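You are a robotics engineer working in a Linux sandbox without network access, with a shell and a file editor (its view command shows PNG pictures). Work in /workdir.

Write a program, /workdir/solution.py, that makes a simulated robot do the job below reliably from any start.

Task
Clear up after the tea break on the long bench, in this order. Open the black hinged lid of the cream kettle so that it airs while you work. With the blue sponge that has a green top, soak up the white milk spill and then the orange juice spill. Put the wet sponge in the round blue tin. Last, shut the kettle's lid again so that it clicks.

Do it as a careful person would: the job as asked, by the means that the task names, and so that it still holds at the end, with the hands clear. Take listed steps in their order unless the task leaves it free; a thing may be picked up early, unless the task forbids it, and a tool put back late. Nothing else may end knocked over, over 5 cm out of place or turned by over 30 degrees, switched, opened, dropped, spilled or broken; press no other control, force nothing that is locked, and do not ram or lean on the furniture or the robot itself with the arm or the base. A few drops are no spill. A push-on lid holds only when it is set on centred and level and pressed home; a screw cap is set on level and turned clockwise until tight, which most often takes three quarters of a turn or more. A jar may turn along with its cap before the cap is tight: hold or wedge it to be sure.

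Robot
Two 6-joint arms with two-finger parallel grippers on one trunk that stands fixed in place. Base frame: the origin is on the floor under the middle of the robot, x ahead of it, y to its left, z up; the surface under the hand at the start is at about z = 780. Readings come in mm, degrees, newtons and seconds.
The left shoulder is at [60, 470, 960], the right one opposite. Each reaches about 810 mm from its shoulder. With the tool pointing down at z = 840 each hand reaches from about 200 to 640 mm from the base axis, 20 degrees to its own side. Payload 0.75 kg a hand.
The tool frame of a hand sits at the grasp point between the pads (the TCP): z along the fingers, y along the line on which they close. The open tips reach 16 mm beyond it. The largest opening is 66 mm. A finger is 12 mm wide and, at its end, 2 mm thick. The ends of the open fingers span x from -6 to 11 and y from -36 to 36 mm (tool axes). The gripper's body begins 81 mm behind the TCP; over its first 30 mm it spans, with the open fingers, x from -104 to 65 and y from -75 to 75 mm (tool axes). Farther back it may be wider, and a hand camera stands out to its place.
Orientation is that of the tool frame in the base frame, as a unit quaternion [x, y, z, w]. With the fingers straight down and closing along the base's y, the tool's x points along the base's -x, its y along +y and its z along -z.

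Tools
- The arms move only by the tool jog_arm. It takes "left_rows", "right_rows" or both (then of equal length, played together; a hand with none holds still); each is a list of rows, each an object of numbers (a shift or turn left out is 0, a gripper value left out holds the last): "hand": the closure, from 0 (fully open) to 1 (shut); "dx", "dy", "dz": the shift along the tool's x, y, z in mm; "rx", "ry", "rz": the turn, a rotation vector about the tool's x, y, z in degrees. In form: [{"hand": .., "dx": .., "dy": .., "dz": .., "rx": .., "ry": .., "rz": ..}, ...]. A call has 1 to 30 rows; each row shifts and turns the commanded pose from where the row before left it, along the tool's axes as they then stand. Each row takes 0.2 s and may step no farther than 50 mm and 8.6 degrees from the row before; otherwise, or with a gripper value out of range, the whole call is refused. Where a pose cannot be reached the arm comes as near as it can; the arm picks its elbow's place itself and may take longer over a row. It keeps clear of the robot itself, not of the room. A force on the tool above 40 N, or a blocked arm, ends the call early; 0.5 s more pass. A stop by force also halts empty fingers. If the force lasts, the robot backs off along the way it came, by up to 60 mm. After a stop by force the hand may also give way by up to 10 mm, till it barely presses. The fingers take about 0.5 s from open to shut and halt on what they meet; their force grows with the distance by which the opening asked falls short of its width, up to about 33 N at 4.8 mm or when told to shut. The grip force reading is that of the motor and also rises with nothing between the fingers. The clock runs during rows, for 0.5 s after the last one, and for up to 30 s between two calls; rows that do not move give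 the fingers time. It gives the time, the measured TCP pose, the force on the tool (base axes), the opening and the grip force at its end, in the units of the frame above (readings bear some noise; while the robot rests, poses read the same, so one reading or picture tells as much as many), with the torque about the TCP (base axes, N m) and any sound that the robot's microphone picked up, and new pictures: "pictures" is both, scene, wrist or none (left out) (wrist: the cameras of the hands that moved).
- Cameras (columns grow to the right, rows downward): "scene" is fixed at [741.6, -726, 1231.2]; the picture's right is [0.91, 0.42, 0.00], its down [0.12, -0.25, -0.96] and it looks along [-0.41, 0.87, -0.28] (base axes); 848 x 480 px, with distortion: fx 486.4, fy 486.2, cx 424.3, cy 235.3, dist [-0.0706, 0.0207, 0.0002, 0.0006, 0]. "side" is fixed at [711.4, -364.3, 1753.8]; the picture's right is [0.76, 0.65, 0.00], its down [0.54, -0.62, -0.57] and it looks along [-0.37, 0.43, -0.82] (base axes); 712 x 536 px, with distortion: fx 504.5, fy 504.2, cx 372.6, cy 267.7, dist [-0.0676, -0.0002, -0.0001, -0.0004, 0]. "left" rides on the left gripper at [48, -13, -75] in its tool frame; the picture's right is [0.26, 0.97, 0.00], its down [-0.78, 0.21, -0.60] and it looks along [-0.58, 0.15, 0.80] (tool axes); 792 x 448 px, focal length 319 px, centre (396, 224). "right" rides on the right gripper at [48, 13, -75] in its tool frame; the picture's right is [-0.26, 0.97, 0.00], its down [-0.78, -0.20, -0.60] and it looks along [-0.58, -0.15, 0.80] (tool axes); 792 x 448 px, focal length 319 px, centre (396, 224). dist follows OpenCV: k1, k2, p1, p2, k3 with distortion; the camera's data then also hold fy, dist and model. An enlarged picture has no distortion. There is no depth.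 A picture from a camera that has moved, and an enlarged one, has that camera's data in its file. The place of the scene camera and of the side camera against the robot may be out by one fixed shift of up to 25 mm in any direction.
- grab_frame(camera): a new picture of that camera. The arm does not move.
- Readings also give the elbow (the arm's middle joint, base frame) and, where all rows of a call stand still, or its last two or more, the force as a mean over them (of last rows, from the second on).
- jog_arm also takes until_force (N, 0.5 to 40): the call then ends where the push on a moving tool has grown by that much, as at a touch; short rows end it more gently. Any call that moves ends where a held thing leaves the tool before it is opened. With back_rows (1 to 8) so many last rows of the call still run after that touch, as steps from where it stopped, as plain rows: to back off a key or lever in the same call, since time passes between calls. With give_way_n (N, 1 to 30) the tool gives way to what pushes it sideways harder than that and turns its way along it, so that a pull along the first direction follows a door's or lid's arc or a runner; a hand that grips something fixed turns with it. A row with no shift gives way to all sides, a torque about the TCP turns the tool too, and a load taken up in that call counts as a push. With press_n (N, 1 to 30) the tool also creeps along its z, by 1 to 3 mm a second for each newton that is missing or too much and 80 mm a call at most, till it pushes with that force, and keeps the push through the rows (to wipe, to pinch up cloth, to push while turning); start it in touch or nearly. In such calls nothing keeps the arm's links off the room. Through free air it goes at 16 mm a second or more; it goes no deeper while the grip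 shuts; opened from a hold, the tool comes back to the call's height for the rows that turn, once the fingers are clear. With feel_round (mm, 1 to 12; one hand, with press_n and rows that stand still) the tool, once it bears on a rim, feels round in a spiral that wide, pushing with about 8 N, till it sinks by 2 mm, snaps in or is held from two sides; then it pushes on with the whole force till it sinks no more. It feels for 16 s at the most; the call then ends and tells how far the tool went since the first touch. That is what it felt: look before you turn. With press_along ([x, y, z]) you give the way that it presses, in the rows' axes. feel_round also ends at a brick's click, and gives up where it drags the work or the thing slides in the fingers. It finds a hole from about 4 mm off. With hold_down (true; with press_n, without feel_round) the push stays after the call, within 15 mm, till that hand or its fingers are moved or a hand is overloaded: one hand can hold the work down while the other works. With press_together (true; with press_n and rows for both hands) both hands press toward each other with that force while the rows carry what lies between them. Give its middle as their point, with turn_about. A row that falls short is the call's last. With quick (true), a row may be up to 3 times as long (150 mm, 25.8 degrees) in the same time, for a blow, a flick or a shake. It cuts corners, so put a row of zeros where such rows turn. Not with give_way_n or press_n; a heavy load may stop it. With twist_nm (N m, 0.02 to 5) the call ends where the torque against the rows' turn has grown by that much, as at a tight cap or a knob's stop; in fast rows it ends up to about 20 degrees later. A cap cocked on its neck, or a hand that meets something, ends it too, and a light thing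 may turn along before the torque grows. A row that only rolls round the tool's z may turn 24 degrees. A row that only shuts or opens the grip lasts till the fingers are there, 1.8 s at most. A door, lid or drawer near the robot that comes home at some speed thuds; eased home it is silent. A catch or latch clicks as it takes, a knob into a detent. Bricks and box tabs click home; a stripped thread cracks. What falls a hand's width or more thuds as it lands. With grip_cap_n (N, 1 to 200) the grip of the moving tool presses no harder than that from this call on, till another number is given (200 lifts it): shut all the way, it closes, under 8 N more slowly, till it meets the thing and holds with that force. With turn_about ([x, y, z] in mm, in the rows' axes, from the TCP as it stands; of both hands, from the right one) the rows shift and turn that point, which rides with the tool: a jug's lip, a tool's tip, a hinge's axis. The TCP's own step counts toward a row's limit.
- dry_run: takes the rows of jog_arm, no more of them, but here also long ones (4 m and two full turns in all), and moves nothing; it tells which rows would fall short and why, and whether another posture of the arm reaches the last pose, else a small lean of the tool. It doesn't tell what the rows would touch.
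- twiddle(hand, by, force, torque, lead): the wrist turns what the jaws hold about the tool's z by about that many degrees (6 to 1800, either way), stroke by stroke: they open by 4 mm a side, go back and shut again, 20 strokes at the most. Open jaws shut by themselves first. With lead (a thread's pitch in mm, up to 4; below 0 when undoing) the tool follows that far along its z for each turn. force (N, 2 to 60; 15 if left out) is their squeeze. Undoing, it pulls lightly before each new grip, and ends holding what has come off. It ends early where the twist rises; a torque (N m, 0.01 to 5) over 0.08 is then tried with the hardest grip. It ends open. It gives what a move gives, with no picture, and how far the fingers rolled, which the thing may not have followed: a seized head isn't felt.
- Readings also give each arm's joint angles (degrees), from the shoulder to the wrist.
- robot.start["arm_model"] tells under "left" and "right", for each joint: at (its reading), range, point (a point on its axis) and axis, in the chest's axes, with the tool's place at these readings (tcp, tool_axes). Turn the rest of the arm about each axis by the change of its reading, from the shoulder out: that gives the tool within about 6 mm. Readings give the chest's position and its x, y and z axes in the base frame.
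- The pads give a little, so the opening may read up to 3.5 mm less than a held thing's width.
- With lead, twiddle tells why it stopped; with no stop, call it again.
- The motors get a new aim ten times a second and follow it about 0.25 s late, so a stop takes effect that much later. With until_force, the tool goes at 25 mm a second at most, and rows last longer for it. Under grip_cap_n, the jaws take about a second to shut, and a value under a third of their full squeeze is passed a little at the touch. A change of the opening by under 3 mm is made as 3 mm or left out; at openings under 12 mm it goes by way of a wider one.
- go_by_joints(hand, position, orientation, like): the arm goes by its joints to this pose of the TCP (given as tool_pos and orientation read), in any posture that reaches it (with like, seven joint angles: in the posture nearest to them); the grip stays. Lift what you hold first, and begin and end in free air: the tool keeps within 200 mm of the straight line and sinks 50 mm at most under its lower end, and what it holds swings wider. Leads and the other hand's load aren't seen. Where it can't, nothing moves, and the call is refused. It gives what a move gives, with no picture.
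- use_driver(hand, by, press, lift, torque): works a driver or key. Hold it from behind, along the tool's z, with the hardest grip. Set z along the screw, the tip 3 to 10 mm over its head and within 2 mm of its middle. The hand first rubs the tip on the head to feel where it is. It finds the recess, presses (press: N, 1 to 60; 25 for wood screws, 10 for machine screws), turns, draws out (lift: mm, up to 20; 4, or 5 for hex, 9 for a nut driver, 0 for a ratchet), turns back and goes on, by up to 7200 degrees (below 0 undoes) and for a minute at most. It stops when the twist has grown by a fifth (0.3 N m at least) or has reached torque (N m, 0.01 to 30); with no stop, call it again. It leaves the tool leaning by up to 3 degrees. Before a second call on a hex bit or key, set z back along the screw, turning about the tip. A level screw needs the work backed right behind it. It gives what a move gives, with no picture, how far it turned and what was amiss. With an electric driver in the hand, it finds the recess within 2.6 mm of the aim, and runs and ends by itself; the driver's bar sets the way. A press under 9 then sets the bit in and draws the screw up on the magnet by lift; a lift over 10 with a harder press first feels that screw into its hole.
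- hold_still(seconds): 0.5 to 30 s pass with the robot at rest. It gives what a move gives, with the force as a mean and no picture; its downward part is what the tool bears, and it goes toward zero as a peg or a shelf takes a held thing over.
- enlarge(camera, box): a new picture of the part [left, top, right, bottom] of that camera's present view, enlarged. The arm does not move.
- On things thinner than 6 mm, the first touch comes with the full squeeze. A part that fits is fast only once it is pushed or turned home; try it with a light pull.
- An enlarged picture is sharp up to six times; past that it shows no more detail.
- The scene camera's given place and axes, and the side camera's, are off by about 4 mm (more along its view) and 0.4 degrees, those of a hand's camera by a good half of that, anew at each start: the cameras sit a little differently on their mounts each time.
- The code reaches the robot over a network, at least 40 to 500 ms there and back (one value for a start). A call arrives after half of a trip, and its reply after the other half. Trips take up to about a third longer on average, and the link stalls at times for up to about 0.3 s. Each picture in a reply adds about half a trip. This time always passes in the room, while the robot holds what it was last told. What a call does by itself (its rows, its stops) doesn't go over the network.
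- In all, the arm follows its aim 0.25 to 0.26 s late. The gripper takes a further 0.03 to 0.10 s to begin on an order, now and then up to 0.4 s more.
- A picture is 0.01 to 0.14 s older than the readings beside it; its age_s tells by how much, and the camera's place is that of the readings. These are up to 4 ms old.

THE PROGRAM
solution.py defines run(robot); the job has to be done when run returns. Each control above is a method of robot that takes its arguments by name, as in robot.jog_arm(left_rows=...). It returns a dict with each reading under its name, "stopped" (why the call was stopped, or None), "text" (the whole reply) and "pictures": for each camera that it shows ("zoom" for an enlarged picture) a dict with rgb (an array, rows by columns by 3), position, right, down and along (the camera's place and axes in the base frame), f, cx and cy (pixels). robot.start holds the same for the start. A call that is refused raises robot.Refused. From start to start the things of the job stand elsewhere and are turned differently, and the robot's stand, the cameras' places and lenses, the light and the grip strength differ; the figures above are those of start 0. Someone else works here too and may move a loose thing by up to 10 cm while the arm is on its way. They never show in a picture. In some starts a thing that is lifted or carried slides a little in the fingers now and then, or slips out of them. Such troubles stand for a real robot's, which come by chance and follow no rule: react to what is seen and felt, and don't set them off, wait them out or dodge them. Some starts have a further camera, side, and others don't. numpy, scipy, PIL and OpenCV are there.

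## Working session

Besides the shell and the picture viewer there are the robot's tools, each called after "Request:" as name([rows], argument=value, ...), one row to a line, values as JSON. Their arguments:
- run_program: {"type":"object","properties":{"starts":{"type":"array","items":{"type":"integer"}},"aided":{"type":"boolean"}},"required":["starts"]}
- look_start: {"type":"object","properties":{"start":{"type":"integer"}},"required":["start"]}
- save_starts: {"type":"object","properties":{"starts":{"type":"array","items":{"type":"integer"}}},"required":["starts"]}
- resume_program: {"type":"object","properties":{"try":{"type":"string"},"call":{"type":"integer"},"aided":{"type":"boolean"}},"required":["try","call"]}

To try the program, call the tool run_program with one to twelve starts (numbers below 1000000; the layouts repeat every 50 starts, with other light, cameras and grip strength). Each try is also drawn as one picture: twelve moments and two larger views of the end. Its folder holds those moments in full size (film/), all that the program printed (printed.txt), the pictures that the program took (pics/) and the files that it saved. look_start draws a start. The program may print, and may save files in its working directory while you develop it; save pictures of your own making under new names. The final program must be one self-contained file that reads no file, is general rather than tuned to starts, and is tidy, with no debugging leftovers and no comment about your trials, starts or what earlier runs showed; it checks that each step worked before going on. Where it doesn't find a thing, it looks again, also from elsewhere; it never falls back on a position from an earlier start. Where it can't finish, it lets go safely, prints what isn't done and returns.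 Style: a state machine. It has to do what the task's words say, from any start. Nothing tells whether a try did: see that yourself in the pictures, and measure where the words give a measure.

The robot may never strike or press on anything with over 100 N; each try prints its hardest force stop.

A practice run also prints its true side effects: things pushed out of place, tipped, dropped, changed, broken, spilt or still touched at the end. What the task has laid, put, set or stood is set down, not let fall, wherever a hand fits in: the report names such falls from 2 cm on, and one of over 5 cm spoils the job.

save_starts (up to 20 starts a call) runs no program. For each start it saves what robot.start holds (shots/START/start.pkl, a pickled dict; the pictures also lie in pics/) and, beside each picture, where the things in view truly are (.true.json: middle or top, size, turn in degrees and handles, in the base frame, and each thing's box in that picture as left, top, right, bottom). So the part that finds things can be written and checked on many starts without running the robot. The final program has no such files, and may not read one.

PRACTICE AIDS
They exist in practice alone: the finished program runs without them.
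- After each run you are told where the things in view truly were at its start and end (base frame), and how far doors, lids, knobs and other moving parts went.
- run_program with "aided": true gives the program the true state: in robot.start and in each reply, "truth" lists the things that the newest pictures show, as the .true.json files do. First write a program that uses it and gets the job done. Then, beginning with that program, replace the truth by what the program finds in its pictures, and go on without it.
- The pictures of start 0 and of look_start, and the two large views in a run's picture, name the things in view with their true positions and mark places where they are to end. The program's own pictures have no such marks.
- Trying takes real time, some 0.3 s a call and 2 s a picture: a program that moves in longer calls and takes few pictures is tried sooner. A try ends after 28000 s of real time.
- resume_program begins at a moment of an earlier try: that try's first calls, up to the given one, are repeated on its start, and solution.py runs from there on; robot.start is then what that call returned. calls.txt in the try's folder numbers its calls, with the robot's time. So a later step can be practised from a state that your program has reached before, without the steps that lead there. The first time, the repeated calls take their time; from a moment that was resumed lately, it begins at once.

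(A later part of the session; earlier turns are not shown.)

```bash
cd /workdir; wc -l src/*.py; cat src/a_head.py src/b_kin.py src/c_view.py
```

```text
   79 src/a_head.py
   79 src/b_kin.py
  130 src/c_view.py
  189 src/d_fit.py
   94 src/e_kettle.py
   56 src/f_sponge.py
   99 src/g_tin.py
  142 src/h_room.py
  114 src/i_arm.py
   97 src/j_grasp.py
  602 src/m_job.py
 1681 total
from collections import Counter
from copy import copy
from itertools import product

import cv2
import numpy as np
from scipy.ndimage import gaussian_filter, map_coordinates, uniform_filter1d
from scipy.optimize import least_squares
from scipy.spatial.transform import Rotation

BENCH = 780.0
UP = np.array([0.0, 0.0, 1.0])
DOWN = np.diag([-1.0, 1.0, -1.0])
RANDOM = np.random.default_rng(0)


class Trouble(Exception):
    """A step could not be carried out as planned."""


# ---------------------------------------------------------------- geometry

def turn(x=0.0, y=0.0, z=0.0):
    """Rotation matrix of a rotation vector in degrees."""
    return Rotation.from_rotvec([x, y, z], degrees=True).as_matrix()


def turn_vector(matrix):
    return Rotation.from_matrix(matrix).as_rotvec(degrees=True)


def unit(v):
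    return v / (np.linalg.norm(v, axis=-1, keepdims=True) + 1e-9)


def bearing(v):
    return np.degrees(np.arctan2(v[1], v[0]))


def wrapped(angle, period=360.0):
    return (angle + period / 2) % period - period / 2


def tool_axes(heading, pitch=0.0):
    """Fingers down, then swung toward the heading by pitch; the camera looks toward the heading."""
    return turn(z=heading) @ turn(y=-pitch) @ DOWN


def ring(radius, z, count=72, x=0.0):
    a = np.linspace(0, 2 * np.pi, count, endpoint=False)
    return np.c_[x + radius * np.cos(a), radius * np.sin(a), np.full(count, float(z))]


def rings(profile, count=72, x=0.0):
    return np.vstack([ring(radius, z, count, x) for radius, z in profile])


def arc(radius, z, half_angle, count):
    a = np.radians(np.linspace(-half_angle, half_angle, count))
    return np.c_[radius * np.cos(a), radius * np.sin(a), np.full(count, float(z))]


def bench_grid(step):
    """Points of the bench in front of the robot."""
    x, y = np.meshgrid(np.arange(200, 820, step), np.arange(-650, 650, step))
    return np.c_[x.ravel(), y.ravel(), np.full(x.size, BENCH)]


def peaks(places, scores, apart, count):
    """Indices of the best scores whose places lie apart from each other."""
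    scores, found = scores.copy(), []
    for _ in range(count):
        found.append(scores.argmax())
        scores[np.linalg.norm(places - places[found[-1]], axis=1) < apart] = -np.inf
    return found


def on_bench(point):
    return 200 < point[0] < 820 and abs(point[1]) < 650


# ---------------------------------------------------------------- the arms' geometry

SIDES = ("left", "right")
SHOULDERS = {"left": np.array([60.0, 470.0, 960.0]), "right": np.array([60.0, -470.0, 960.0])}
UPPER_ARM, FOREARM, HAND = np.array([60.0, 0.0, 300.0]), 300.0, 199.7
# The joint ranges in use: they keep the elbow and the wrist bent.
JOINTS_LOW = np.array([-150.0, -90.0, 27.0, -165.0, 15.0, -168.0])
JOINTS_HIGH = np.array([150.0, 65.0, 168.0, 165.0, 120.0, 168.0])
SHOULDER_UP = np.array([0.0, -1.0, 0.0, 0.0, 0.0, 0.0])
OPENING = 66.0
FINGERTIP = np.array([3.8, 0.0, 16.0])

# Balls (x, y, z, radius) that fill each link, in that link's frame.
UPPER_ARM_BALLS = np.array([(0, 0, z, 28) for z in (150, 200, 250, 290)], float)
FOREARM_BALLS = np.array([(0, side * y, z, 23) for side in (-1, 1) for y, z in ((26, -15), (26, 20), (22, 55), (17, 90))]
                         + [(0, 0, 125, 32), (0, 0, 155, 28), (0, 0, 185, 26), (0, 0, 220, 35), (0, 0, 260, 39),
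                            (0, 0, 300, 42)], float)
HAND_BALLS = np.array([(0, 0, -168, 36), (0, 0, -135, 36), (-82, 0, -118, 32), (-50, 0, -130, 24), (48, 0, -75, 27)]
                      + [(x, y, -91, 23) for x in (-11, 11) for y in (-52, -26, 0, 26, 52)], float)
FINGER_BALLS = np.array([(3.8, 2, 11, 6), (3.8, 5, -3, 9), (3.8, 8, -19, 13), (4, 11, -35, 16), (9, 15, -52, 22)], float)


def hinge(axis, angles):
    """Rotation matrices about a coordinate axis, for an array of angles."""
    c, s = np.cos(np.radians(angles)), np.sin(np.radians(angles))
    i, j = (axis + 1) % 3, (axis + 2) % 3
    matrix = np.zeros(np.shape(angles) + (3, 3))
    matrix[..., axis, axis], matrix[..., i, i], matrix[..., j, j] = 1, c, c
    matrix[..., i, j], matrix[..., j, i] = -s, s
    return matrix


def placed(points, position, axes):
    """Points of a frame, in the base frame; position and axes may be stacks."""
    return position[..., None, :] + points @ np.swapaxes(axes, -1, -2)


def links(side, joints):
    """Position and axes of the upper arm, the forearm and the tool."""
    q = np.moveaxis(joints, -1, 0)
    upper = hinge(2, q[0]) @ hinge(1, q[1])
    fore = upper @ hinge(1, q[2])
    tool = fore @ hinge(2, q[3]) @ hinge(1, q[4]) @ hinge(2, q[5])
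    elbow = SHOULDERS[side] + upper @ UPPER_ARM
    return (SHOULDERS[side], upper), (elbow, fore), (elbow + FOREARM * fore[..., 2] + HAND * tool[..., 2], tool)


def pose_of(side, joints):
    return links(side, joints)[2]


def joints_for(side, position, axes):
    """Joint angles of tool poses; for a pose that is too far, the elbow comes out straight."""
    wrist = position - HAND * axes[..., 2] - SHOULDERS[side]
    upper, span = np.linalg.norm(UPPER_ARM), np.linalg.norm(wrist, axis=-1)
    crank = np.arctan2(UPPER_ARM[0], UPPER_ARM[2])
    at_shoulder = np.arccos(np.clip((upper ** 2 + span ** 2 - FOREARM ** 2) / (2 * upper * span), -1, 1))
    at_elbow = np.arccos(np.clip((upper ** 2 + FOREARM ** 2 - span ** 2) / (2 * upper * FOREARM), -1, 1))
    yaw, lift, bend = np.degrees([np.arctan2(wrist[..., 1], wrist[..., 0]),
                                  np.arccos(wrist[..., 2] / span) - at_shoulder - crank, np.pi - at_elbow + crank])
    m = np.swapaxes(hinge(2, yaw) @ hinge(1, lift + bend), -1, -2) @ axes
    twist, pitch, roll = np.degrees([np.arctan2(m[..., 1, 2], m[..., 0, 2]), np.arccos(np.clip(m[..., 2, 2], -1, 1)),
                                     np.arctan2(m[..., 2, 1], -m[..., 2, 0])])
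    return np.stack(np.broadcast_arrays(yaw, lift, bend, twist, pitch, roll), -1)


def joint_room(joints):
    """Degrees left to the nearest end of a range; below zero the pose is out of reach."""
    return np.minimum(joints - JOINTS_LOW, JOINTS_HIGH - joints).min(-1)


def arm_balls(side, joints, gap, load=()):
    """Centres and radii of the balls of an arm and of what it carries."""
    finger = FINGER_BALLS + [0, gap / 2, 0, 0]
    parts = UPPER_ARM_BALLS, FOREARM_BALLS, np.vstack([HAND_BALLS, finger, finger * [1, -1, 1, 1], *load])
    centres = [placed(part[:, :3], *frame) for part, frame in zip(parts, links(side, joints))]
    return np.concatenate(centres, -2), np.concatenate([part[:, 3] for part in parts])


# ---------------------------------------------------------------- hand cameras

PICTURE = (448, 792)
FOCAL = 319.4
CENTRE = np.array([395.5, 223.5])
LENS = np.array([47.75, 12.7, -75.3])
LENS_AXES = np.array([[-0.256, 0.9666, 0.0], [-0.7756, -0.2054, -0.5969], [-0.577, -0.1528, 0.8023]])
# Sharp edges of the open fingers, as the right camera sees them (tool frame).
FINGER_EDGES = np.array([
    [[8.54, -33.35, 16], [11.27, -41.48, 2]], [[8.13, -32.49, 16], [-0.76, -32.69, 16]],
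    [[-2.13, -33.18, 16], [-8.41, -34.39, -6]], [[9.10, 34.57, 16], [13.39, 42.23, -4]],
    [[8.77, 33.52, 16], [-0.50, 33.32, 16]], [[-1.87, 33.57, 16], [-5.45, 34.15, -10]]])
# Convex parts of one finger; y counts from its pad.
FINGER_PARTS = [np.array([[x, y, z] for xs, ys, z in part for x in xs for y in ys]) for part in (
    [((-1.4, 9.1), (0, 1.5), 16), ((-13, 22), (0, 28), -46), ((-13, 22), (0, 33), -58)],
    [((15, 22), (3, 28), -41), ((15, 28), (3, 30), -46), ((15, 31), (3, 32), -52), ((15, 28), (0, 36), -66)])]


class Camera:
    """A hand camera, in its tool's frame."""

    def __init__(self, side):
        self.mirror = np.array([1.0, 1.0 if side == "right" else -1.0, 1.0])
        self.axes = LENS_AXES * self.mirror * np.array([[self.mirror[1]], [1], [1]])
        self.lens = LENS * self.mirror
        self.evidence = [0.0] * len(FINGER_EDGES)
        self.pictures = 0

    def pixels(self, points, lens=None):
        q = (points - (self.lens if lens is None else lens)) @ self.axes.T
        return CENTRE + FOCAL * q[..., :2] / np.maximum(q[..., 2:], 1.0)

    def rays(self, uv):
        uv = np.asarray(uv, float)
        return np.concatenate([(uv - CENTRE) / FOCAL, np.ones(uv.shape[:-1] + (1,))], -1) @ self.axes

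    def calibrate(self, rgb):
        """Find where the lens sits on its mount from the edges of the open fingers."""
        tone = np.log(rgb.astype(np.float32) + 12)
        gx, gy = (gaussian_filter(tone, (1, 1, 0), order=o) for o in ((0, 1, 0), (1, 0, 0)))
        edges = FINGER_EDGES * self.mirror
        for i, (a, b) in enumerate(edges):
            along = unit(self.pixels(b) - self.pixels(a))
            self.evidence[i] = self.evidence[i] + np.sqrt(np.linalg.norm(gy * along[0] - gx * along[1], axis=-1))
        lens = LENS * self.mirror
        for span, step, order in ((8, 0.8, 1), (1, 0.125, 3)):
            steps = np.arange(-span, span + 0.01, step)
            tries = lens + np.stack(np.meshgrid(steps, steps, steps), -1).reshape(-1, 3)
            score = 0
            for evidence, (a, b) in zip(self.evidence, edges):
                uv = self.pixels(np.linspace(a, b, 14), tries[:, None])
                score = score + map_coordinates(evidence, [uv[..., 1], uv[..., 0]], order=order).mean(1)
            lens = tries[np.argmax(score)]
        self.lens = lens
        self.pictures += 1

    def fingers(self, shape, gap):
        mask = np.zeros(shape[:2], np.uint8)
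        for part in FINGER_PARTS:
            for side in (1, -1):
                uv = self.pixels((part + [0, gap / 2, 0]) * [1, side, 1])
                cv2.fillConvexPoly(mask, cv2.convexHull(np.int32(np.round(uv))), 1)
        return cv2.dilate(mask, np.ones((11, 11), np.uint8)) > 0


class View:
    """One picture with the hand's pose for it. A fit may find the hand tilted further, by `error` about its TCP."""

    def __init__(self, arm, rgb):
        self.arm, self.camera, self.motors = arm, arm.camera, arm.motors
        self.position, self.axes = arm.position, arm.axes
        self.rgb = gaussian_filter(rgb.astype(np.float32), (0.8, 0.8, 0))
        self.tone = np.log(self.rgb + 12)
        self.hidden = self.camera.fingers(rgb.shape, arm.gap)
        self.hidden[:3] = self.hidden[-3:] = self.hidden[:, :3] = self.hidden[:, -3:] = True
        red, green, blue = np.moveaxis(self.rgb, -1, 0)
        self.grey = self.rgb.mean(2)
        self.bright = self.grey > 2.0 * np.percentile(self.grey[~self.hidden], 35)
        self.green = (green > 1.25 * red) & (green > 1.15 * blue) & (2 * green - red - blue > 24)
        self.blue = (blue > 1.9 * red + 8) & (blue > 1.3 * green)
        self.foam = self.blue | self.bright & (blue > 1.42 * red) & (blue > 1.15 * green)
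        self.orange = (red > 1.2 * green) & (red > 1.5 * blue + 10) & (green < 2.7 * blue)

    def refresh(self):
        """Take up the arm's latest calibration."""
        self.position, self.axes = pose_of(self.arm.side, self.motors + self.arm.offsets)

    def behind(self, centres, radii):
        """This view less what these balls hide."""
        self.refresh()
        view, mask = copy(self), self.hidden.astype(np.uint8)
        depths = (centres - self.eye()) @ self.axes @ self.camera.axes[2]
        for uv, depth, radius in zip(self.pixels(centres), depths, radii):
            stretch = np.hypot(1, np.linalg.norm(uv - CENTRE) / FOCAL)
            if depth > radius and stretch < 2.5:
                cv2.circle(mask, np.int32(uv), int(FOCAL * stretch * radius / depth) + 2, 1, -1)
        view.hidden = mask > 0
        return view

    def eye(self, error=(0, 0, 0)):
        return self.position + turn(*error) @ self.axes @ self.camera.lens

    def pixels(self, points, error=(0, 0, 0)):
        return self.camera.pixels((points - self.position) @ (turn(*error) @ self.axes))

    def on_level(self, uv, z):
        """Where the rays of these pixels meet the height z."""
        rays, eye = self.camera.rays(uv) @ self.axes.T, self.eye()
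        return eye + rays * (z - eye[2]) / np.minimum(rays[..., 2:], -0.05)

    def at(self, image, uv):
        """Nearest pixels of an image; what lies outside the picture reads as its border."""
        height, width = self.hidden.shape
        return image[np.clip(uv[..., 1] + 0.5, 0, height - 1).astype(int),
                     np.clip(uv[..., 0] + 0.5, 0, width - 1).astype(int)]

    def shows(self, uv):
        return ~self.at(self.hidden, uv)

    def likeness(self, places, patches, error=(0, 0, 0)):
        """How well each place meets the patches: (points, mask), with the points' x axis toward the camera."""
        facing = hinge(2, bearing((self.eye(error) - places).T))
        score = 1.0
        for points, mask in patches:
            uv = self.pixels(placed(points, places, facing), error)
            shown = self.shows(uv)
            score = score * (self.at(mask, uv) & shown).sum(1) / (shown.sum(1) + 3)
        return score
```

```bash
cd /workdir; cat src/d_fit.py src/h_room.py
```

```text
# ---------------------------------------------------------------- fitting known shapes to edges

BLUE_EDGE, GREEN_EDGE, SPONGE_EDGE = unit(np.array([[-1.0, 0.0, 1.0], [-0.5, 1.0, -0.5], [-1.0, 0.6, 0.4]]))


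class Fit:
    """A shape's place as one view shows it: x, y, z of its foot, heading, the view's tilt (2), a joint angle."""

    def __init__(self, view, shape, state):
        self.view, self.shape, self.state = view, shape, np.array(state, float)
        self.match, self.count, self.information = 0.0, 0, None

    origin = property(lambda self: self.state[:3])
    heading = property(lambda self: self.state[3])
    error = property(lambda self: np.array([self.state[4], self.state[5], 0.0]))
    angle = property(lambda self: self.state[6])

    def world(self, points):
        return points @ turn(z=self.heading).T + self.origin

    def pixels(self, points):
        return self.view.pixels(self.world(points), self.error)

    def eye(self):
        return (self.view.eye(self.error) - self.origin) @ turn(z=self.heading)

    def reading(self, position, axes):
        """What the arm will read when the tool stands at this pose in the shape's frame."""
        return self.world(position), turn(*-self.error) @ turn(z=self.heading) @ axes

    def fingertip(self):
        tip = self.view.position + turn(*self.error) @ self.view.axes @ FINGERTIP
        return (tip - self.origin) @ turn(z=self.heading)

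    def outline(self, points, spacing=5.0):
        """Points along the silhouette of a convex cloud, with their outward normals in the picture."""
        uv = self.pixels(points)
        corners = cv2.convexHull(uv.astype(np.float32), returnPoints=False)[:, 0]
        corners = np.r_[corners, corners[0]]
        travel = np.r_[0, np.cumsum(np.linalg.norm(np.diff(uv[corners], axis=0), axis=1))]
        marks = np.linspace(0, travel[-1], int(np.clip(travel[-1] / spacing, 16, 200)), endpoint=False)
        index = np.minimum(np.searchsorted(travel, marks, side="right"), len(corners) - 1)
        a, b = corners[index - 1], corners[index]
        share = (marks - travel[index - 1]) / (travel[index] - travel[index - 1] + 1e-9)
        normals = unit((uv[b] - uv[a])[:, ::-1] * [1, -1])
        return points[a] + share[:, None] * (points[b] - points[a]), normals

    def curve(self, points, outward):
        """Normals in the picture of a closed curve, on the side of the given offsets."""
        uv = self.pixels(points)
        normals = unit((np.roll(uv, -1, 0) - np.roll(uv, 1, 0))[:, ::-1] * [1, -1])
        return normals * np.sign(((self.pixels(points + outward) - uv) * normals).sum(1))[:, None]

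    def edges(self, reach):
        """The shape's edges in view, each with the offset and strength of the picture's edge next to it."""
        points, normals, polarity, moving = self.shape.edges(self)
        uv = self.pixels(self.shape.posed(points, moving, self.angle))
        keep = self.view.shows(uv)
        keep[0] = True
        points, normals, polarity, moving, uv = (a[keep] for a in (points, normals, polarity, moving, uv))
        offsets = np.arange(-reach - 1, reach + 1.01, 0.5)
        probes = uv[:, None] + offsets[:, None] * normals[:, None]
        sideways = 1.5 * normals[:, None, ::-1] * [1, -1]
        tone = sum(cv2.remap(self.view.tone, (probes + k * sideways).astype(np.float32), None, cv2.INTER_LINEAR,
                             borderMode=cv2.BORDER_REPLICATE) for k in (-1, 0, 1)) / 3
        drop = (tone[:, :-4] - tone[:, 4:]) / 2
        signed = (drop * polarity[:, None]).sum(-1) + self.shape.SHEEN * np.abs(drop.mean(-1))
        strength = np.where(polarity.any(1)[:, None], signed, np.linalg.norm(drop, axis=-1))
        strength = np.maximum(strength, 0) * self.view.shows(probes[:, 2:-2])
        offsets = offsets[2:-2]
        peak = (strength >= np.roll(strength, 1, 1)) & (strength >= np.roll(strength, -1, 1))
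        peak[:, [0, -1]] = False
        merit = peak * strength / (strength + 0.12) * np.exp(-(offsets / reach) ** 2)
        best, rows = np.clip(merit.argmax(1), 1, len(offsets) - 2), np.arange(len(uv))
        before, top, after = (strength[rows, best + k] for k in (-1, 0, 1))
        found = offsets[best] + 0.25 * np.clip((after - before) / np.maximum(2 * top - before - after, 1e-6), -1, 1)
        weight = np.clip((top * (merit.max(1) > 0) - 0.025) / 0.06, 0, 1)
        return points, moving, normals, uv + found[:, None] * normals, found, weight

    def refine(self, reaches=(24, 18, 12, 8, 5, 3, 3), angle_spread=0.01):
        prior = np.array([*self.state[:2], BENCH, self.heading, 0, 0, self.angle])
        spread = np.array([100, 100, 6, 100, 4, 4, angle_spread])
        for reach in reaches:
            points, moving, normals, targets, found, weight = self.edges(reach)
            if weight.sum() < 15:
                return self
            scale = 0.3 + reach / 5

            def misses(state):
                uv = Fit(self.view, self.shape, state).pixels(self.shape.posed(points, moving, state[6]))
                return ((uv - targets) * normals).sum(1) / scale

            for _ in range(3):
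                miss = misses(self.state)
                slopes = np.stack([(misses(self.state + 0.01 * step) - miss) / 0.01 for step in np.eye(7)], 1)
                trust = 0.4 * weight / (1 + miss ** 2) ** 1.5
                self.information = slopes.T @ (slopes * trust[:, None]) + np.diag(spread ** -2.0)
                self.state -= np.linalg.solve(self.information, slopes.T @ (trust * miss) + (self.state - prior) / spread ** 2)
        return self.rate()

    def rate(self, reach=3, width=1.3):
        *_, found, weight = self.edges(reach)
        self.count = len(found)
        self.match = (weight * np.exp(-(found / width) ** 2 / 2)).sum() / (len(found) + 10)
        return self


def joined(parts):
    """Edge lists (points, normals, polarity, moving) as one."""
    return (np.vstack([p[0] for p in parts]), np.vstack([p[1] for p in parts]),
            np.vstack([np.tile(p[2], (len(p[0]), 1)) for p in parts]),
            np.concatenate([np.full(len(p[0]), p[3]) for p in parts]))


def best_fit(view, shape, states, angle_spread=0.01):
    """The best of the fits that begin at these states."""
    fits = [Fit(view, shape, state).refine((28, 18, 11, 7, 4)) for state in states]
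    return max(fits, key=lambda fit: fit.match).refine((8, 5, 3, 3), angle_spread)


def scattered(state, count, scale=1.0):
    """A state and others near it."""
    noise = RANDOM.normal(size=(count, 7)) * [4, 4, 3, 3, 2.5, 2.5, 0] * scale
    noise[0] = 0
    return np.asarray(state, float) + noise


class Calibration:
    """Estimates by how much each joint stands off its reading, from all sightings of things that stood still."""
    OFFSET_SPREAD = np.array([1.0, 1.0, 1.2, 2.5, 2.5, 2.5])
    FIT_SPREAD = np.array([2.0, 2.0, 1.5, 1.3, 0.6, 0.6])

    def __init__(self, arms):
        self.arms = arms
        self.sightings, self.places, self.latest = [], [], {}

    def moved(self, name):
        self.latest.pop(name, None)

    @staticmethod
    def restated(state, pose, new_pose):
        """A fit's state, had the hand stood at the new pose."""
        fitted = turn(*state[4:6]) @ pose[1]
        yaw = turn_vector(new_pose[1] @ fitted.T)[2]
        spin = turn(z=yaw)
        return np.r_[new_pose[0] + spin @ (state[:3] - pose[0]), state[3] + yaw,
                     turn_vector(spin @ fitted @ new_pose[1].T)[:2]]

    def add(self, name, fit):
        """Take in a fit, then restate it and its view with the better offsets.
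        Where no likely offsets reconcile it with the thing's earlier sightings, the thing has been moved."""
        view = fit.view
        spread = 9 * np.linalg.inv(fit.information)[:6, :6] + np.diag(self.FIT_SPREAD ** 2)
        sighting = (SIDES.index(view.arm.side), view.motors, (view.position, view.axes), fit.state.copy(),
                    fit.shape.PERIOD, np.linalg.inv(np.linalg.cholesky(spread)))
        index = len(self.places)
        solution = self.solved((index, *sighting), [fit.state[[0, 1, 3]]])
        if name in self.latest:
            unmoved = self.solved((self.latest[name], *sighting), [])
            if globals().get("REC"): REC[0].job.note("cal", name, view.arm.side[0], unmoved.cost - solution.cost, fit.origin[:2] - self.places[self.latest[name]][:2])
            if unmoved.cost < solution.cost + 8:
                index, solution = self.latest[name], unmoved
        self.latest[name] = index
        self.sightings.append((index, *sighting))
        self.places = list(solution.x[12:].reshape(-1, 3))
        for side, offsets in zip(SIDES, solution.x[:12].reshape(2, 6)):
            self.arms[side].offsets = offsets
        pose = view.position, view.axes
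        view.refresh()
        fit.state[:6] = self.restated(fit.state, pose, (view.position, view.axes))

    def place(self, name):
        return np.r_[self.places[self.latest[name]][:2], BENCH]

    def solved(self, sighting, new_places):
        def misses(values):
            offsets, places = values[:12].reshape(2, 6), values[12:].reshape(-1, 3)
            rows = [(offsets / self.OFFSET_SPREAD).ravel()]
            for index, arm, motors, pose, state, period, weights in (*self.sightings, sighting):
                x, y, heading = places[index]
                miss = self.restated(state, pose, pose_of(SIDES[arm], motors + offsets[arm])) - [x, y, BENCH, heading, 0, 0]
                miss[3] = wrapped(miss[3], period)
                rows.append(weights @ miss)
            return np.concatenate(rows)

        start = np.concatenate([self.arms[side].offsets for side in SIDES] + self.places + new_places)
        return least_squares(misses, start, loss="soft_l1", f_scale=1.5, max_nfev=8)


# ---------------------------------------------------------------- clearance and routes

MARGIN, USABLE = 40.0, 12.0
PLATE_EDGE, PLATE_TOP = 190.0, 832.0
CLUTTER = 120.0


def ball_gaps(centres, others, radii):
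    """Distance from each centre to the nearest of the other balls."""
    squares = (centres ** 2).sum(-1)[..., None] + (others ** 2).sum(-1) - 2 * centres @ others.T
    return (np.sqrt(np.maximum(squares, 0)) - radii).min(-1)


def corner_gap(a, b):
    """Distance from the quadrant where both coordinates are negative."""
    return np.hypot(np.maximum(a, 0), np.maximum(b, 0)) + np.minimum(np.maximum(a, b), 0)


def frames(first, toward):
    """Right-handed axes whose first one is given and whose second one is square to `toward`."""
    second = unit(np.cross(toward, first))
    return np.stack([first, second, np.cross(first, second)], -1)


class Room:
    """What has been seen so far, and how far an arm keeps from it."""

    def __init__(self, arms):
        self.arms = arms
        self.kettle = None
        self.tin = None
        self.cabinet = None
        self.sponge = None
        self.keep_dry = []
        self.front = 0.0

    def other(self, side):
        return self.arms[SIDES[side == "left"]]

    def screens(self, side, ignore=()):
        """Balls of what can stand between this arm's camera and the bench."""
        balls = [self.other(side).balls()]
        if self.kettle is not None and "kettle" not in ignore:
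            balls.append(Kettle.balls(self.kettle[:3], self.kettle[3], self.kettle[6]))
        if self.tin is not None and "tin" not in ignore:
            balls.append(Tin.balls(self.tin))
        return np.vstack([centres for centres, _ in balls]), np.concatenate([radii for _, radii in balls])

    def clearance(self, side, joints, gap=OPENING, load=(), ignore=()):
        centres, radii = arm_balls(side, joints, gap, load)
        x, y, z = np.moveaxis(centres, -1, 0)
        gaps = [z - BENCH + (MARGIN if "bench" in ignore else MARGIN / 2), corner_gap(x - PLATE_EDGE, z - PLATE_TOP)]
        if self.kettle is not None:
            origin, heading, angle = self.kettle[:3], self.kettle[3], self.kettle[6]
            ahead = (centres - origin) @ turn(z=heading)[:, 0]
            gaps.append(corner_gap(ahead + 130, z - BENCH - CLUTTER))
            if "kettle" not in ignore:
                gaps.append(ball_gaps(centres, *Kettle.balls(origin, heading, angle)))
        if self.tin is not None and "tin" not in ignore:
            gaps.append(corner_gap(np.hypot(x - self.tin[0], y - self.tin[1]) - Tin.RADIUS, z - BENCH - Tin.HEIGHT))
        if self.cabinet is not None:
            gaps.append(corner_gap(self.cabinet[0] - x, self.cabinet[1] - y) - 10 * self.arms[side].bumps)
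        if self.sponge is not None and "sponge" not in ignore:
            gaps.append(corner_gap(np.hypot(x - self.sponge[0], y - self.sponge[1]) - 50, z - BENCH - 32) + MARGIN / 2)
        if "arm" not in ignore:
            gaps.append(ball_gaps(centres, *self.other(side).balls()) - MARGIN / 4)
        return (np.min(gaps, 0) - radii).min(-1)

    def ease(self, side, joints, gap=OPENING, load=(), ignore=("arm", "bench", "sponge")):
        """Clearance and reach as one figure; from USABLE up a pose will do."""
        ease = np.minimum(USABLE + 3 * joint_room(joints), MARGIN)
        reached = ease > 0
        ease[reached] = np.minimum(ease[reached], self.clearance(side, joints[reached], gap, load, ignore))
        return ease

    def vantage(self, arm, points, extras=None, ignore=(), farthest=400):
        """Joints from which the arm's camera shows these points, and as many of the extras as it can."""
        count, middle = 5000, points.mean(0)
        eyes = RANDOM.uniform([170, -560, 1150], [farthest, 560, 1340], (count, 3)) + SHOULDERS[arm.side] * [0, 1, 0]
        rays = unit(arm.camera.rays(RANDOM.uniform([280, 60], [510, 200], (count, 2))))
        axes = frames(unit(middle - eyes), RANDOM.normal(size=(count, 3))) @ np.swapaxes(frames(rays, UP), 1, 2)
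        joints = np.vstack([joints_for(arm.side, eyes - axes @ arm.camera.lens, axes), arm.joints])
        joints = joints[(joint_room(joints) > 3) & (pose_of(arm.side, joints)[0][:, 2] > 1080)][-500:]
        position, axes = pose_of(arm.side, joints)
        eyes = position + axes @ arm.camera.lens
        hidden = arm.camera.fingers(PICTURE, OPENING)
        centres, radii = self.screens(arm.side, ignore)

        def seen(targets):
            uv = arm.camera.pixels((targets - position[:, None]) @ axes)
            u, v = np.moveaxis(np.clip(uv, 10, np.array(PICTURE[::-1]) - 10), -1, 0)
            framed = (u == uv[..., 0]) & (v == uv[..., 1]) & ~hidden[v.astype(int), u.astype(int)]
            offsets = centres - eyes[:, None]
            along = unit(targets - eyes[:, None]) @ np.swapaxes(offsets, 1, 2)
            before = (along > 0) & (along < np.linalg.norm(targets - eyes[:, None], axis=-1)[..., None])
            return framed & ~(before & ((offsets ** 2).sum(-1)[:, None] - along ** 2 < (radii + 12) ** 2)).any(-1)

        clear = self.clearance(arm.side, joints)
        cost = (1500 * (1 - seen(points).mean(1)) + 30 * np.maximum(MARGIN + 10 - clear, 0)
                + 0.5 * np.linalg.norm(joints - arm.joints, axis=1) + 60 * (joints != arm.joints).any(1)
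                + 0.5 * np.linalg.norm((eyes - middle)[:, :2], axis=1) + 30 * np.maximum(eyes[:, 0] - farthest, 0))
        if extras is not None:
            cost -= 400 * seen(extras).mean(1)
        return joints[cost.argmin()]

    def carrying_cost(self, places):
        """A load is best kept low, over the bench and off the spills that are still to be wiped."""
        cost = 1.5 * np.maximum(places[..., 2] - BENCH - 60, 0) + 0.5 * np.maximum(self.front - places[..., 0], 0) ** 2
        for spot in self.keep_dry:
            cost += 1.5 * np.maximum(120 - np.linalg.norm((places - spot)[..., :2], axis=-1), 0) ** 2
        return cost

    def route(self, side, start, goal, gap, load):
        """A short way through joint space that keeps clear, or None."""
        share = np.linspace(0, 1, 31)[:, None]
        bends = np.sin(np.pi * share * [1, 2, 3])
        straight = start + share * (goal - start)
        least = min(MARGIN / 2, *self.clearance(side, np.array([start, goal]), gap, load)) - 6

        def rated(shapes):
            paths = np.clip(straight + bends @ shapes, np.minimum(JOINTS_LOW, straight), np.maximum(JOINTS_HIGH, straight))
            clear = self.clearance(side, paths, gap, load)
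            tool = pose_of(side, paths)[0]
            steps = np.linalg.norm(np.diff(tool, axis=-2), axis=-1) + np.linalg.norm(np.diff(paths, axis=-2), axis=-1)
            cost = (steps ** 2).sum(-1) ** 0.5 * 5.5 + 0.15 * (np.maximum(MARGIN - clear, 0) ** 2).sum(-1)
            if len(load):
                cost += self.carrying_cost(tool).mean(-1)
            return cost + 200 * np.maximum(least - clear.min(-1), 0), paths, clear.min(-1)

        best = np.zeros((3, 6))
        cost, path, clear = rated(best)
        if clear >= min(MARGIN, least + 26) and not len(load):
            return path
        for spread in (25, 25, 18, 12, 12, 8, 8, 5, 5, 3, 3, 2):
            shapes = best + RANDOM.normal(size=(70, 3, 6)) * spread * RANDOM.random((70, 1, 1)) * [[1], [0.4], [0.2]]
            costs, paths, clears = rated(shapes)
            i = costs.argmin()
            if costs[i] < cost:
                best, cost, path, clear = shapes[i], costs[i], paths[i], clears[i]
        return path if clear >= least else None
```

```bash
cd /workdir; cat src/i_arm.py src/j_grasp.py
```

```text
# ---------------------------------------------------------------- moving an arm

class Arm:
    """Turns joint paths into rows, leading each joint by the slack that its friction takes up."""
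    SLACK = np.array([0.18, 0.85, 0.5, 0.15, 0.35, 0.2])

    def __init__(self, robot, side):
        self.robot, self.side = robot, side
        self.camera = Camera(side)
        self.offsets = np.zeros(6)
        self.bias = np.array([0.0, -0.3, 0.0, 0.0, -0.1, 0.0])
        self.load = ()
        self.sounds, self.bumps = [], 0
        self.read(robot.start)
        self.aim_here()

    joints = property(lambda self: self.motors + self.offsets)
    intended = property(lambda self: self.course + self.offsets)
    position = property(lambda self: pose_of(self.side, self.joints)[0])
    axes = property(lambda self: pose_of(self.side, self.joints)[1])

    def balls(self):
        return arm_balls(self.side, self.joints, self.gap, self.load)

    def read(self, reply):
        axes = Rotation.from_quat(reply[f"{self.side}_orientation"]).as_matrix()
        self.motors = joints_for(self.side, np.array(reply[f"{self.side}_tool_pos"], float), axes)
        self.gap = reply[f"{self.side}_finger_gap"]
        self.sounds.append(str(reply.get("heard", "")))

    def heard(self, word):
        return any(word in sound for sound in self.sounds)

    def aim_here(self):
        self.aim, self.course, self.lead = pose_of(self.side, self.motors), self.motors, np.zeros(6)

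    def jog(self, rows, **options):
        reply = self.robot.jog_arm(**{f"{self.side}_rows": rows}, **options)
        self.read(reply)
        if reply["stopped"] or "commanded pose is now the measured" in reply["text"]:
            self.aim_here()
        return reply

    def grip(self, gap, rows=1, **options):
        """Open or shut the fingers where they are."""
        self.jog([{"hand": float(np.clip(1 - gap / OPENING, 0, 1))}] * rows, **options)

    def look(self):
        rgb = self.jog([{"dx": 0.0}], pictures="wrist")["pictures"][self.side]["rgb"]
        if self.gap > OPENING - 0.5 and self.camera.pictures < 3:
            self.camera.calibrate(rgb)
        return View(self, rgb)

    def follow(self, path, step=38.0, touching=False):
        """Run along a joint path. Clear of contact, what is left over at its end corrects the later leads."""
        commands = [joints_for(self.side, *self.aim)]
        for target in np.array(path) - self.offsets:
            count = int(np.abs(target - self.course).max()) + 1
            for joints in np.linspace(self.course, target, count + 1)[1:]:
                self.lead = np.clip(self.lead + 8 * (joints - self.course), self.bias - self.SLACK, self.bias + self.SLACK)
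                self.course = joints
                commands.append(joints + self.lead)
        aims = self.row_ends(np.array(commands), step)
        for first in range(0, len(aims), 30):
            rows = []
            for position, axes in aims[first:first + 30]:
                move = np.r_[(position - self.aim[0]) @ self.aim[1], turn_vector(self.aim[1].T @ axes)]
                rows.append(dict(zip(("dx", "dy", "dz", "rx", "ry", "rz"), move.tolist())))
                self.aim = position, axes
            stopped = self.jog(rows)["stopped"]
            if stopped:
                self.bumps += "force" in stopped or "blocked" in stopped
                raise Trouble(f"the {self.side} arm {stopped}")
        if not touching:
            self.bias = np.clip(self.bias + 0.6 * (self.course - self.motors), -2.5, 2.5)
            self.course, self.lead = self.motors, commands[-1] - self.motors

    def row_ends(self, commands, step):
        """Poses along the commanded joint path, a row apart and closer together toward its end."""
        positions, axes = pose_of(self.side, commands)
        turns = np.degrees(Rotation.from_matrix(np.swapaxes(axes[:-1], 1, 2) @ axes[1:]).magnitude())
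        shifts = np.linalg.norm(np.diff(positions, axis=0), axis=1)
        effort = np.r_[0, np.cumsum(np.maximum(shifts / step, turns / min(7.5, step / 3)) + 1e-6)]
        marks = np.linspace(0, effort[-1], int(effort[-1]) + 2)[1:]
        if len(marks) > 2:
            marks = np.insert(marks, -1, marks[-1] - marks[0] / 3)
        return list(zip(*pose_of(self.side, np.stack([np.interp(marks, effort, q) for q in commands.T], 1))))

    def through(self, poses, step=20.0, touching=False):
        """Straight lines through these tool poses."""
        position, axes = pose_of(self.side, self.intended)
        path = []
        for end, end_axes in poses:
            swing = turn_vector(end_axes @ axes.T)
            count = int(max(np.linalg.norm(end - position) / 10, np.linalg.norm(swing) / 3)) + 1
            path += [joints_for(self.side, position + share * (end - position), turn(*swing * share) @ axes)
                     for share in np.linspace(0, 1, count + 1)[1:]]
            position, axes = end, end_axes
        if joint_room(np.array(path)).min() < min(joint_room(self.intended), 0) - 7:
            raise Trouble(f"the {self.side} arm does not reach that far")
        self.follow(path, step, touching)

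    def settle(self, position, axes, tolerance=1.0, step=20.0):
        """Go straight to a pose in free air and correct until the readings agree with it."""
        for _ in range(4):
            self.through([(position, axes)], step)
            if np.linalg.norm(self.position - position) < tolerance:
                break

    def back_off(self, distance, lift=0.0):
        position, axes = pose_of(self.side, self.intended)
        self.through([(position - distance * axes[:, 2] + lift * UP, axes)])


# ---------------------------------------------------------------- ways to hold the sponge

class Grasp:
    """A hold across the sponge's width, with the hand leaning along its length."""
    TILTS = (0, 15, 30, 40, -20, -35)
    # The way in: the hand's roll, and how far the first fingertip stands aside of, above and back from its place.
    WAY_IN = (0, 0, 8, 57), (22, 8, 5, 26), (22, 8, 5, 0), (22, -7, 5, 0), (5, -14, 13, 0), (0, -16, 0, 0)
    WAY_IN_ON_EDGE = (0, 0, 40, 57), (0, 0, 40, 26), (0, 0, 40, 0), (0, 0, 0, 0)

    def __init__(self, side, shape, tilt):
        self.side, self.shape, self.tilt = side, shape, tilt
        length, width, height = shape.size
        self.axes, self.tip = tool_axes(0, tilt), (11 + abs(tilt) / 12) * UP
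        self.position = self.tip - self.axes @ FINGERTIP
        self.corners = (shape.body[::3] - self.position) @ self.axes
        self.middle = (UP * height / 2 - self.position) @ self.axes
        centres = np.array([(x, y, z) for x in np.linspace(16 - length / 2, length / 2 - 16, 3)
                            for y in {16 - width / 2, width / 2 - 16} for z in {16, height - 16}])
        self.load = (np.c_[(centres - self.position) @ self.axes, np.full(len(centres), 17.0)],)

    def holds(self, gap):
        """Whether this opening is that of the squeezed sponge; it is smaller when the sponge has rolled or is gone."""
        return 0.85 * self.shape.size[1] - 16 < gap < self.shape.size[1] - 2

    def tool(self, places, headings, lean=0.0):
        """Tool poses that stand the sponge at these places, turned to these headings; with a lean it stands on one end."""
        spin = hinge(2, headings) @ turn(y=-lean)
        return places + spin @ self.position + abs(np.sin(np.radians(lean))) * self.shape.size[0] / 2 * UP, spin @ self.axes

    def approach(self, finger):
        """Tool poses in the sponge's frame. Where the opening is barely wider than the sponge, one finger goes down
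        beside it and pushes it along, so that the other one comes down clear of it."""
        pad, poses = np.array([0.0, finger * OPENING / 2, 0.0]), []
        for roll, aside, above, back in self.WAY_IN_ON_EDGE if self.shape is ON_EDGE else self.WAY_IN:
            axes = turn(x=-finger * roll) @ self.axes
            poses.append((self.tip + pad + [0, finger * aside, above] - axes @ (FINGERTIP + pad + back * UP), axes))
        return poses

    def pick_ease(self, room, places, headings, finger):
        spin = hinge(2, headings)
        return np.min([room.ease(self.side, joints_for(self.side, places + spin @ position, spin @ axes))
                       for position, axes in self.approach(finger)], 0)

    def hold_ease(self, room, places, headings, lean=0.0):
        return room.ease(self.side, joints_for(self.side, *self.tool(places, headings, lean)), OPENING, self.load)

    def wipe_plan(self, room, points, margin=12.0):
        """The ease of wiping over these points, with the sponge's places and its heading."""
        outward = bearing(points.mean(0) - SHOULDERS[self.side])
        half = self.shape.size[:2] / 2 - 7
        best = -np.inf, None, None
        for swing in range(-180, 180, 10):
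            spin = turn(z=outward + swing)
            local = (points @ spin)[:, :2]
            middle = (local.min(0) + local.max(0)) / 2
            reach = np.maximum(np.ptp(local, axis=0) / 2 + margin - half, [0, 12])
            lanes = np.linspace(-reach[0], reach[0], 1 + int(np.ceil(reach[0] / half[0])))
            places = np.array([(middle[0] + lane, middle[1] + end * (-1) ** i * reach[1], BENCH)
                               for i, lane in enumerate(lanes) for end in (-1, 1)]) @ spin.T
            ease = self.hold_ease(room, places, outward + swing).min() - abs(swing) / 60
            if ease > best[0]:
                best = ease, places, outward + swing
        return best

    def tin_plan(self, room):
        """The ease of laying the sponge in the tin, the joints for that and the shoulder's turn per millimetre of lift."""
        floor, rim = BENCH + Tin.FLOOR, BENCH + Tin.HEIGHT
        reach = (room.tin - SHOULDERS[self.side])[:2]
        rise = SHOULDER_UP * np.degrees(1 / (np.linalg.norm(reach) - 30))
        if np.linalg.norm(reach) > 830:
            return -MARGIN, None, rise

        def rated(values):
            x, y, drop, lean, sway, roll = values.T
            axes = turn(z=bearing(reach)) @ hinge(0, sway) @ hinge(1, -lean) @ hinge(2, roll) @ DOWN
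            fall = np.abs(drop) - ((self.corners - self.middle) @ axes[:, 2].T).min(0) - 16
            joints = joints_for(self.side, room.tin + np.c_[x, y, Tin.FLOOR + 16 + fall] - axes @ self.middle, axes)
            way = joints[:, None] + np.outer([0, 39, 78], rise)
            corners = placed(self.corners, *pose_of(self.side, way))
            inside = Tin.RADIUS - np.linalg.norm((corners - room.tin)[..., :2], axis=-1) + np.maximum(corners[..., 2] - rim, 0)
            centres, radii = arm_balls(self.side, way, OPENING)
            wall = np.hypot(np.linalg.norm((centres - room.tin)[..., :2], axis=-1) - Tin.RADIUS, np.maximum(centres[..., 2] - rim, 0))
            wall = np.minimum(wall, centres[..., 2] - floor) - radii
            eases = np.array([room.clearance(self.side, joints, ignore=("arm", "bench", "sponge", "tin")),
                              USABLE + 4 * joint_room(joints), USABLE + 1.2 * (inside.min((1, 2)) - 10),
                              USABLE + 2 * (wall.min((1, 2)) - 5), USABLE + 0.4 * (38 - fall), USABLE + 16 - np.abs(drop)])
            return np.minimum(eases, MARGIN).mean(0) / 4 + eases.min(0), eases.min(0), joints

        spread = np.array([18.0, 18.0, 3.0, 18.0, 25.0, 30.0])
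        values = [0, 0, 0, 22, 0, 0] + RANDOM.normal(size=(1500, 6)) * spread * [1, 1, 1, 1, 1, 5]
        for scale in (0.6, 0.5, 0.4, 0.3, 0.2, 0.12, 0.08, 0.05):
            leaders = values[np.argsort(-rated(values)[0])[:20]]
            values = np.vstack([leaders, np.repeat(leaders, 16, 0) + RANDOM.normal(size=(320, 6)) * spread * scale])
        merit, ease, joints = rated(values)
        return ease[merit.argmax()], joints[merit.argmax()], rise
```

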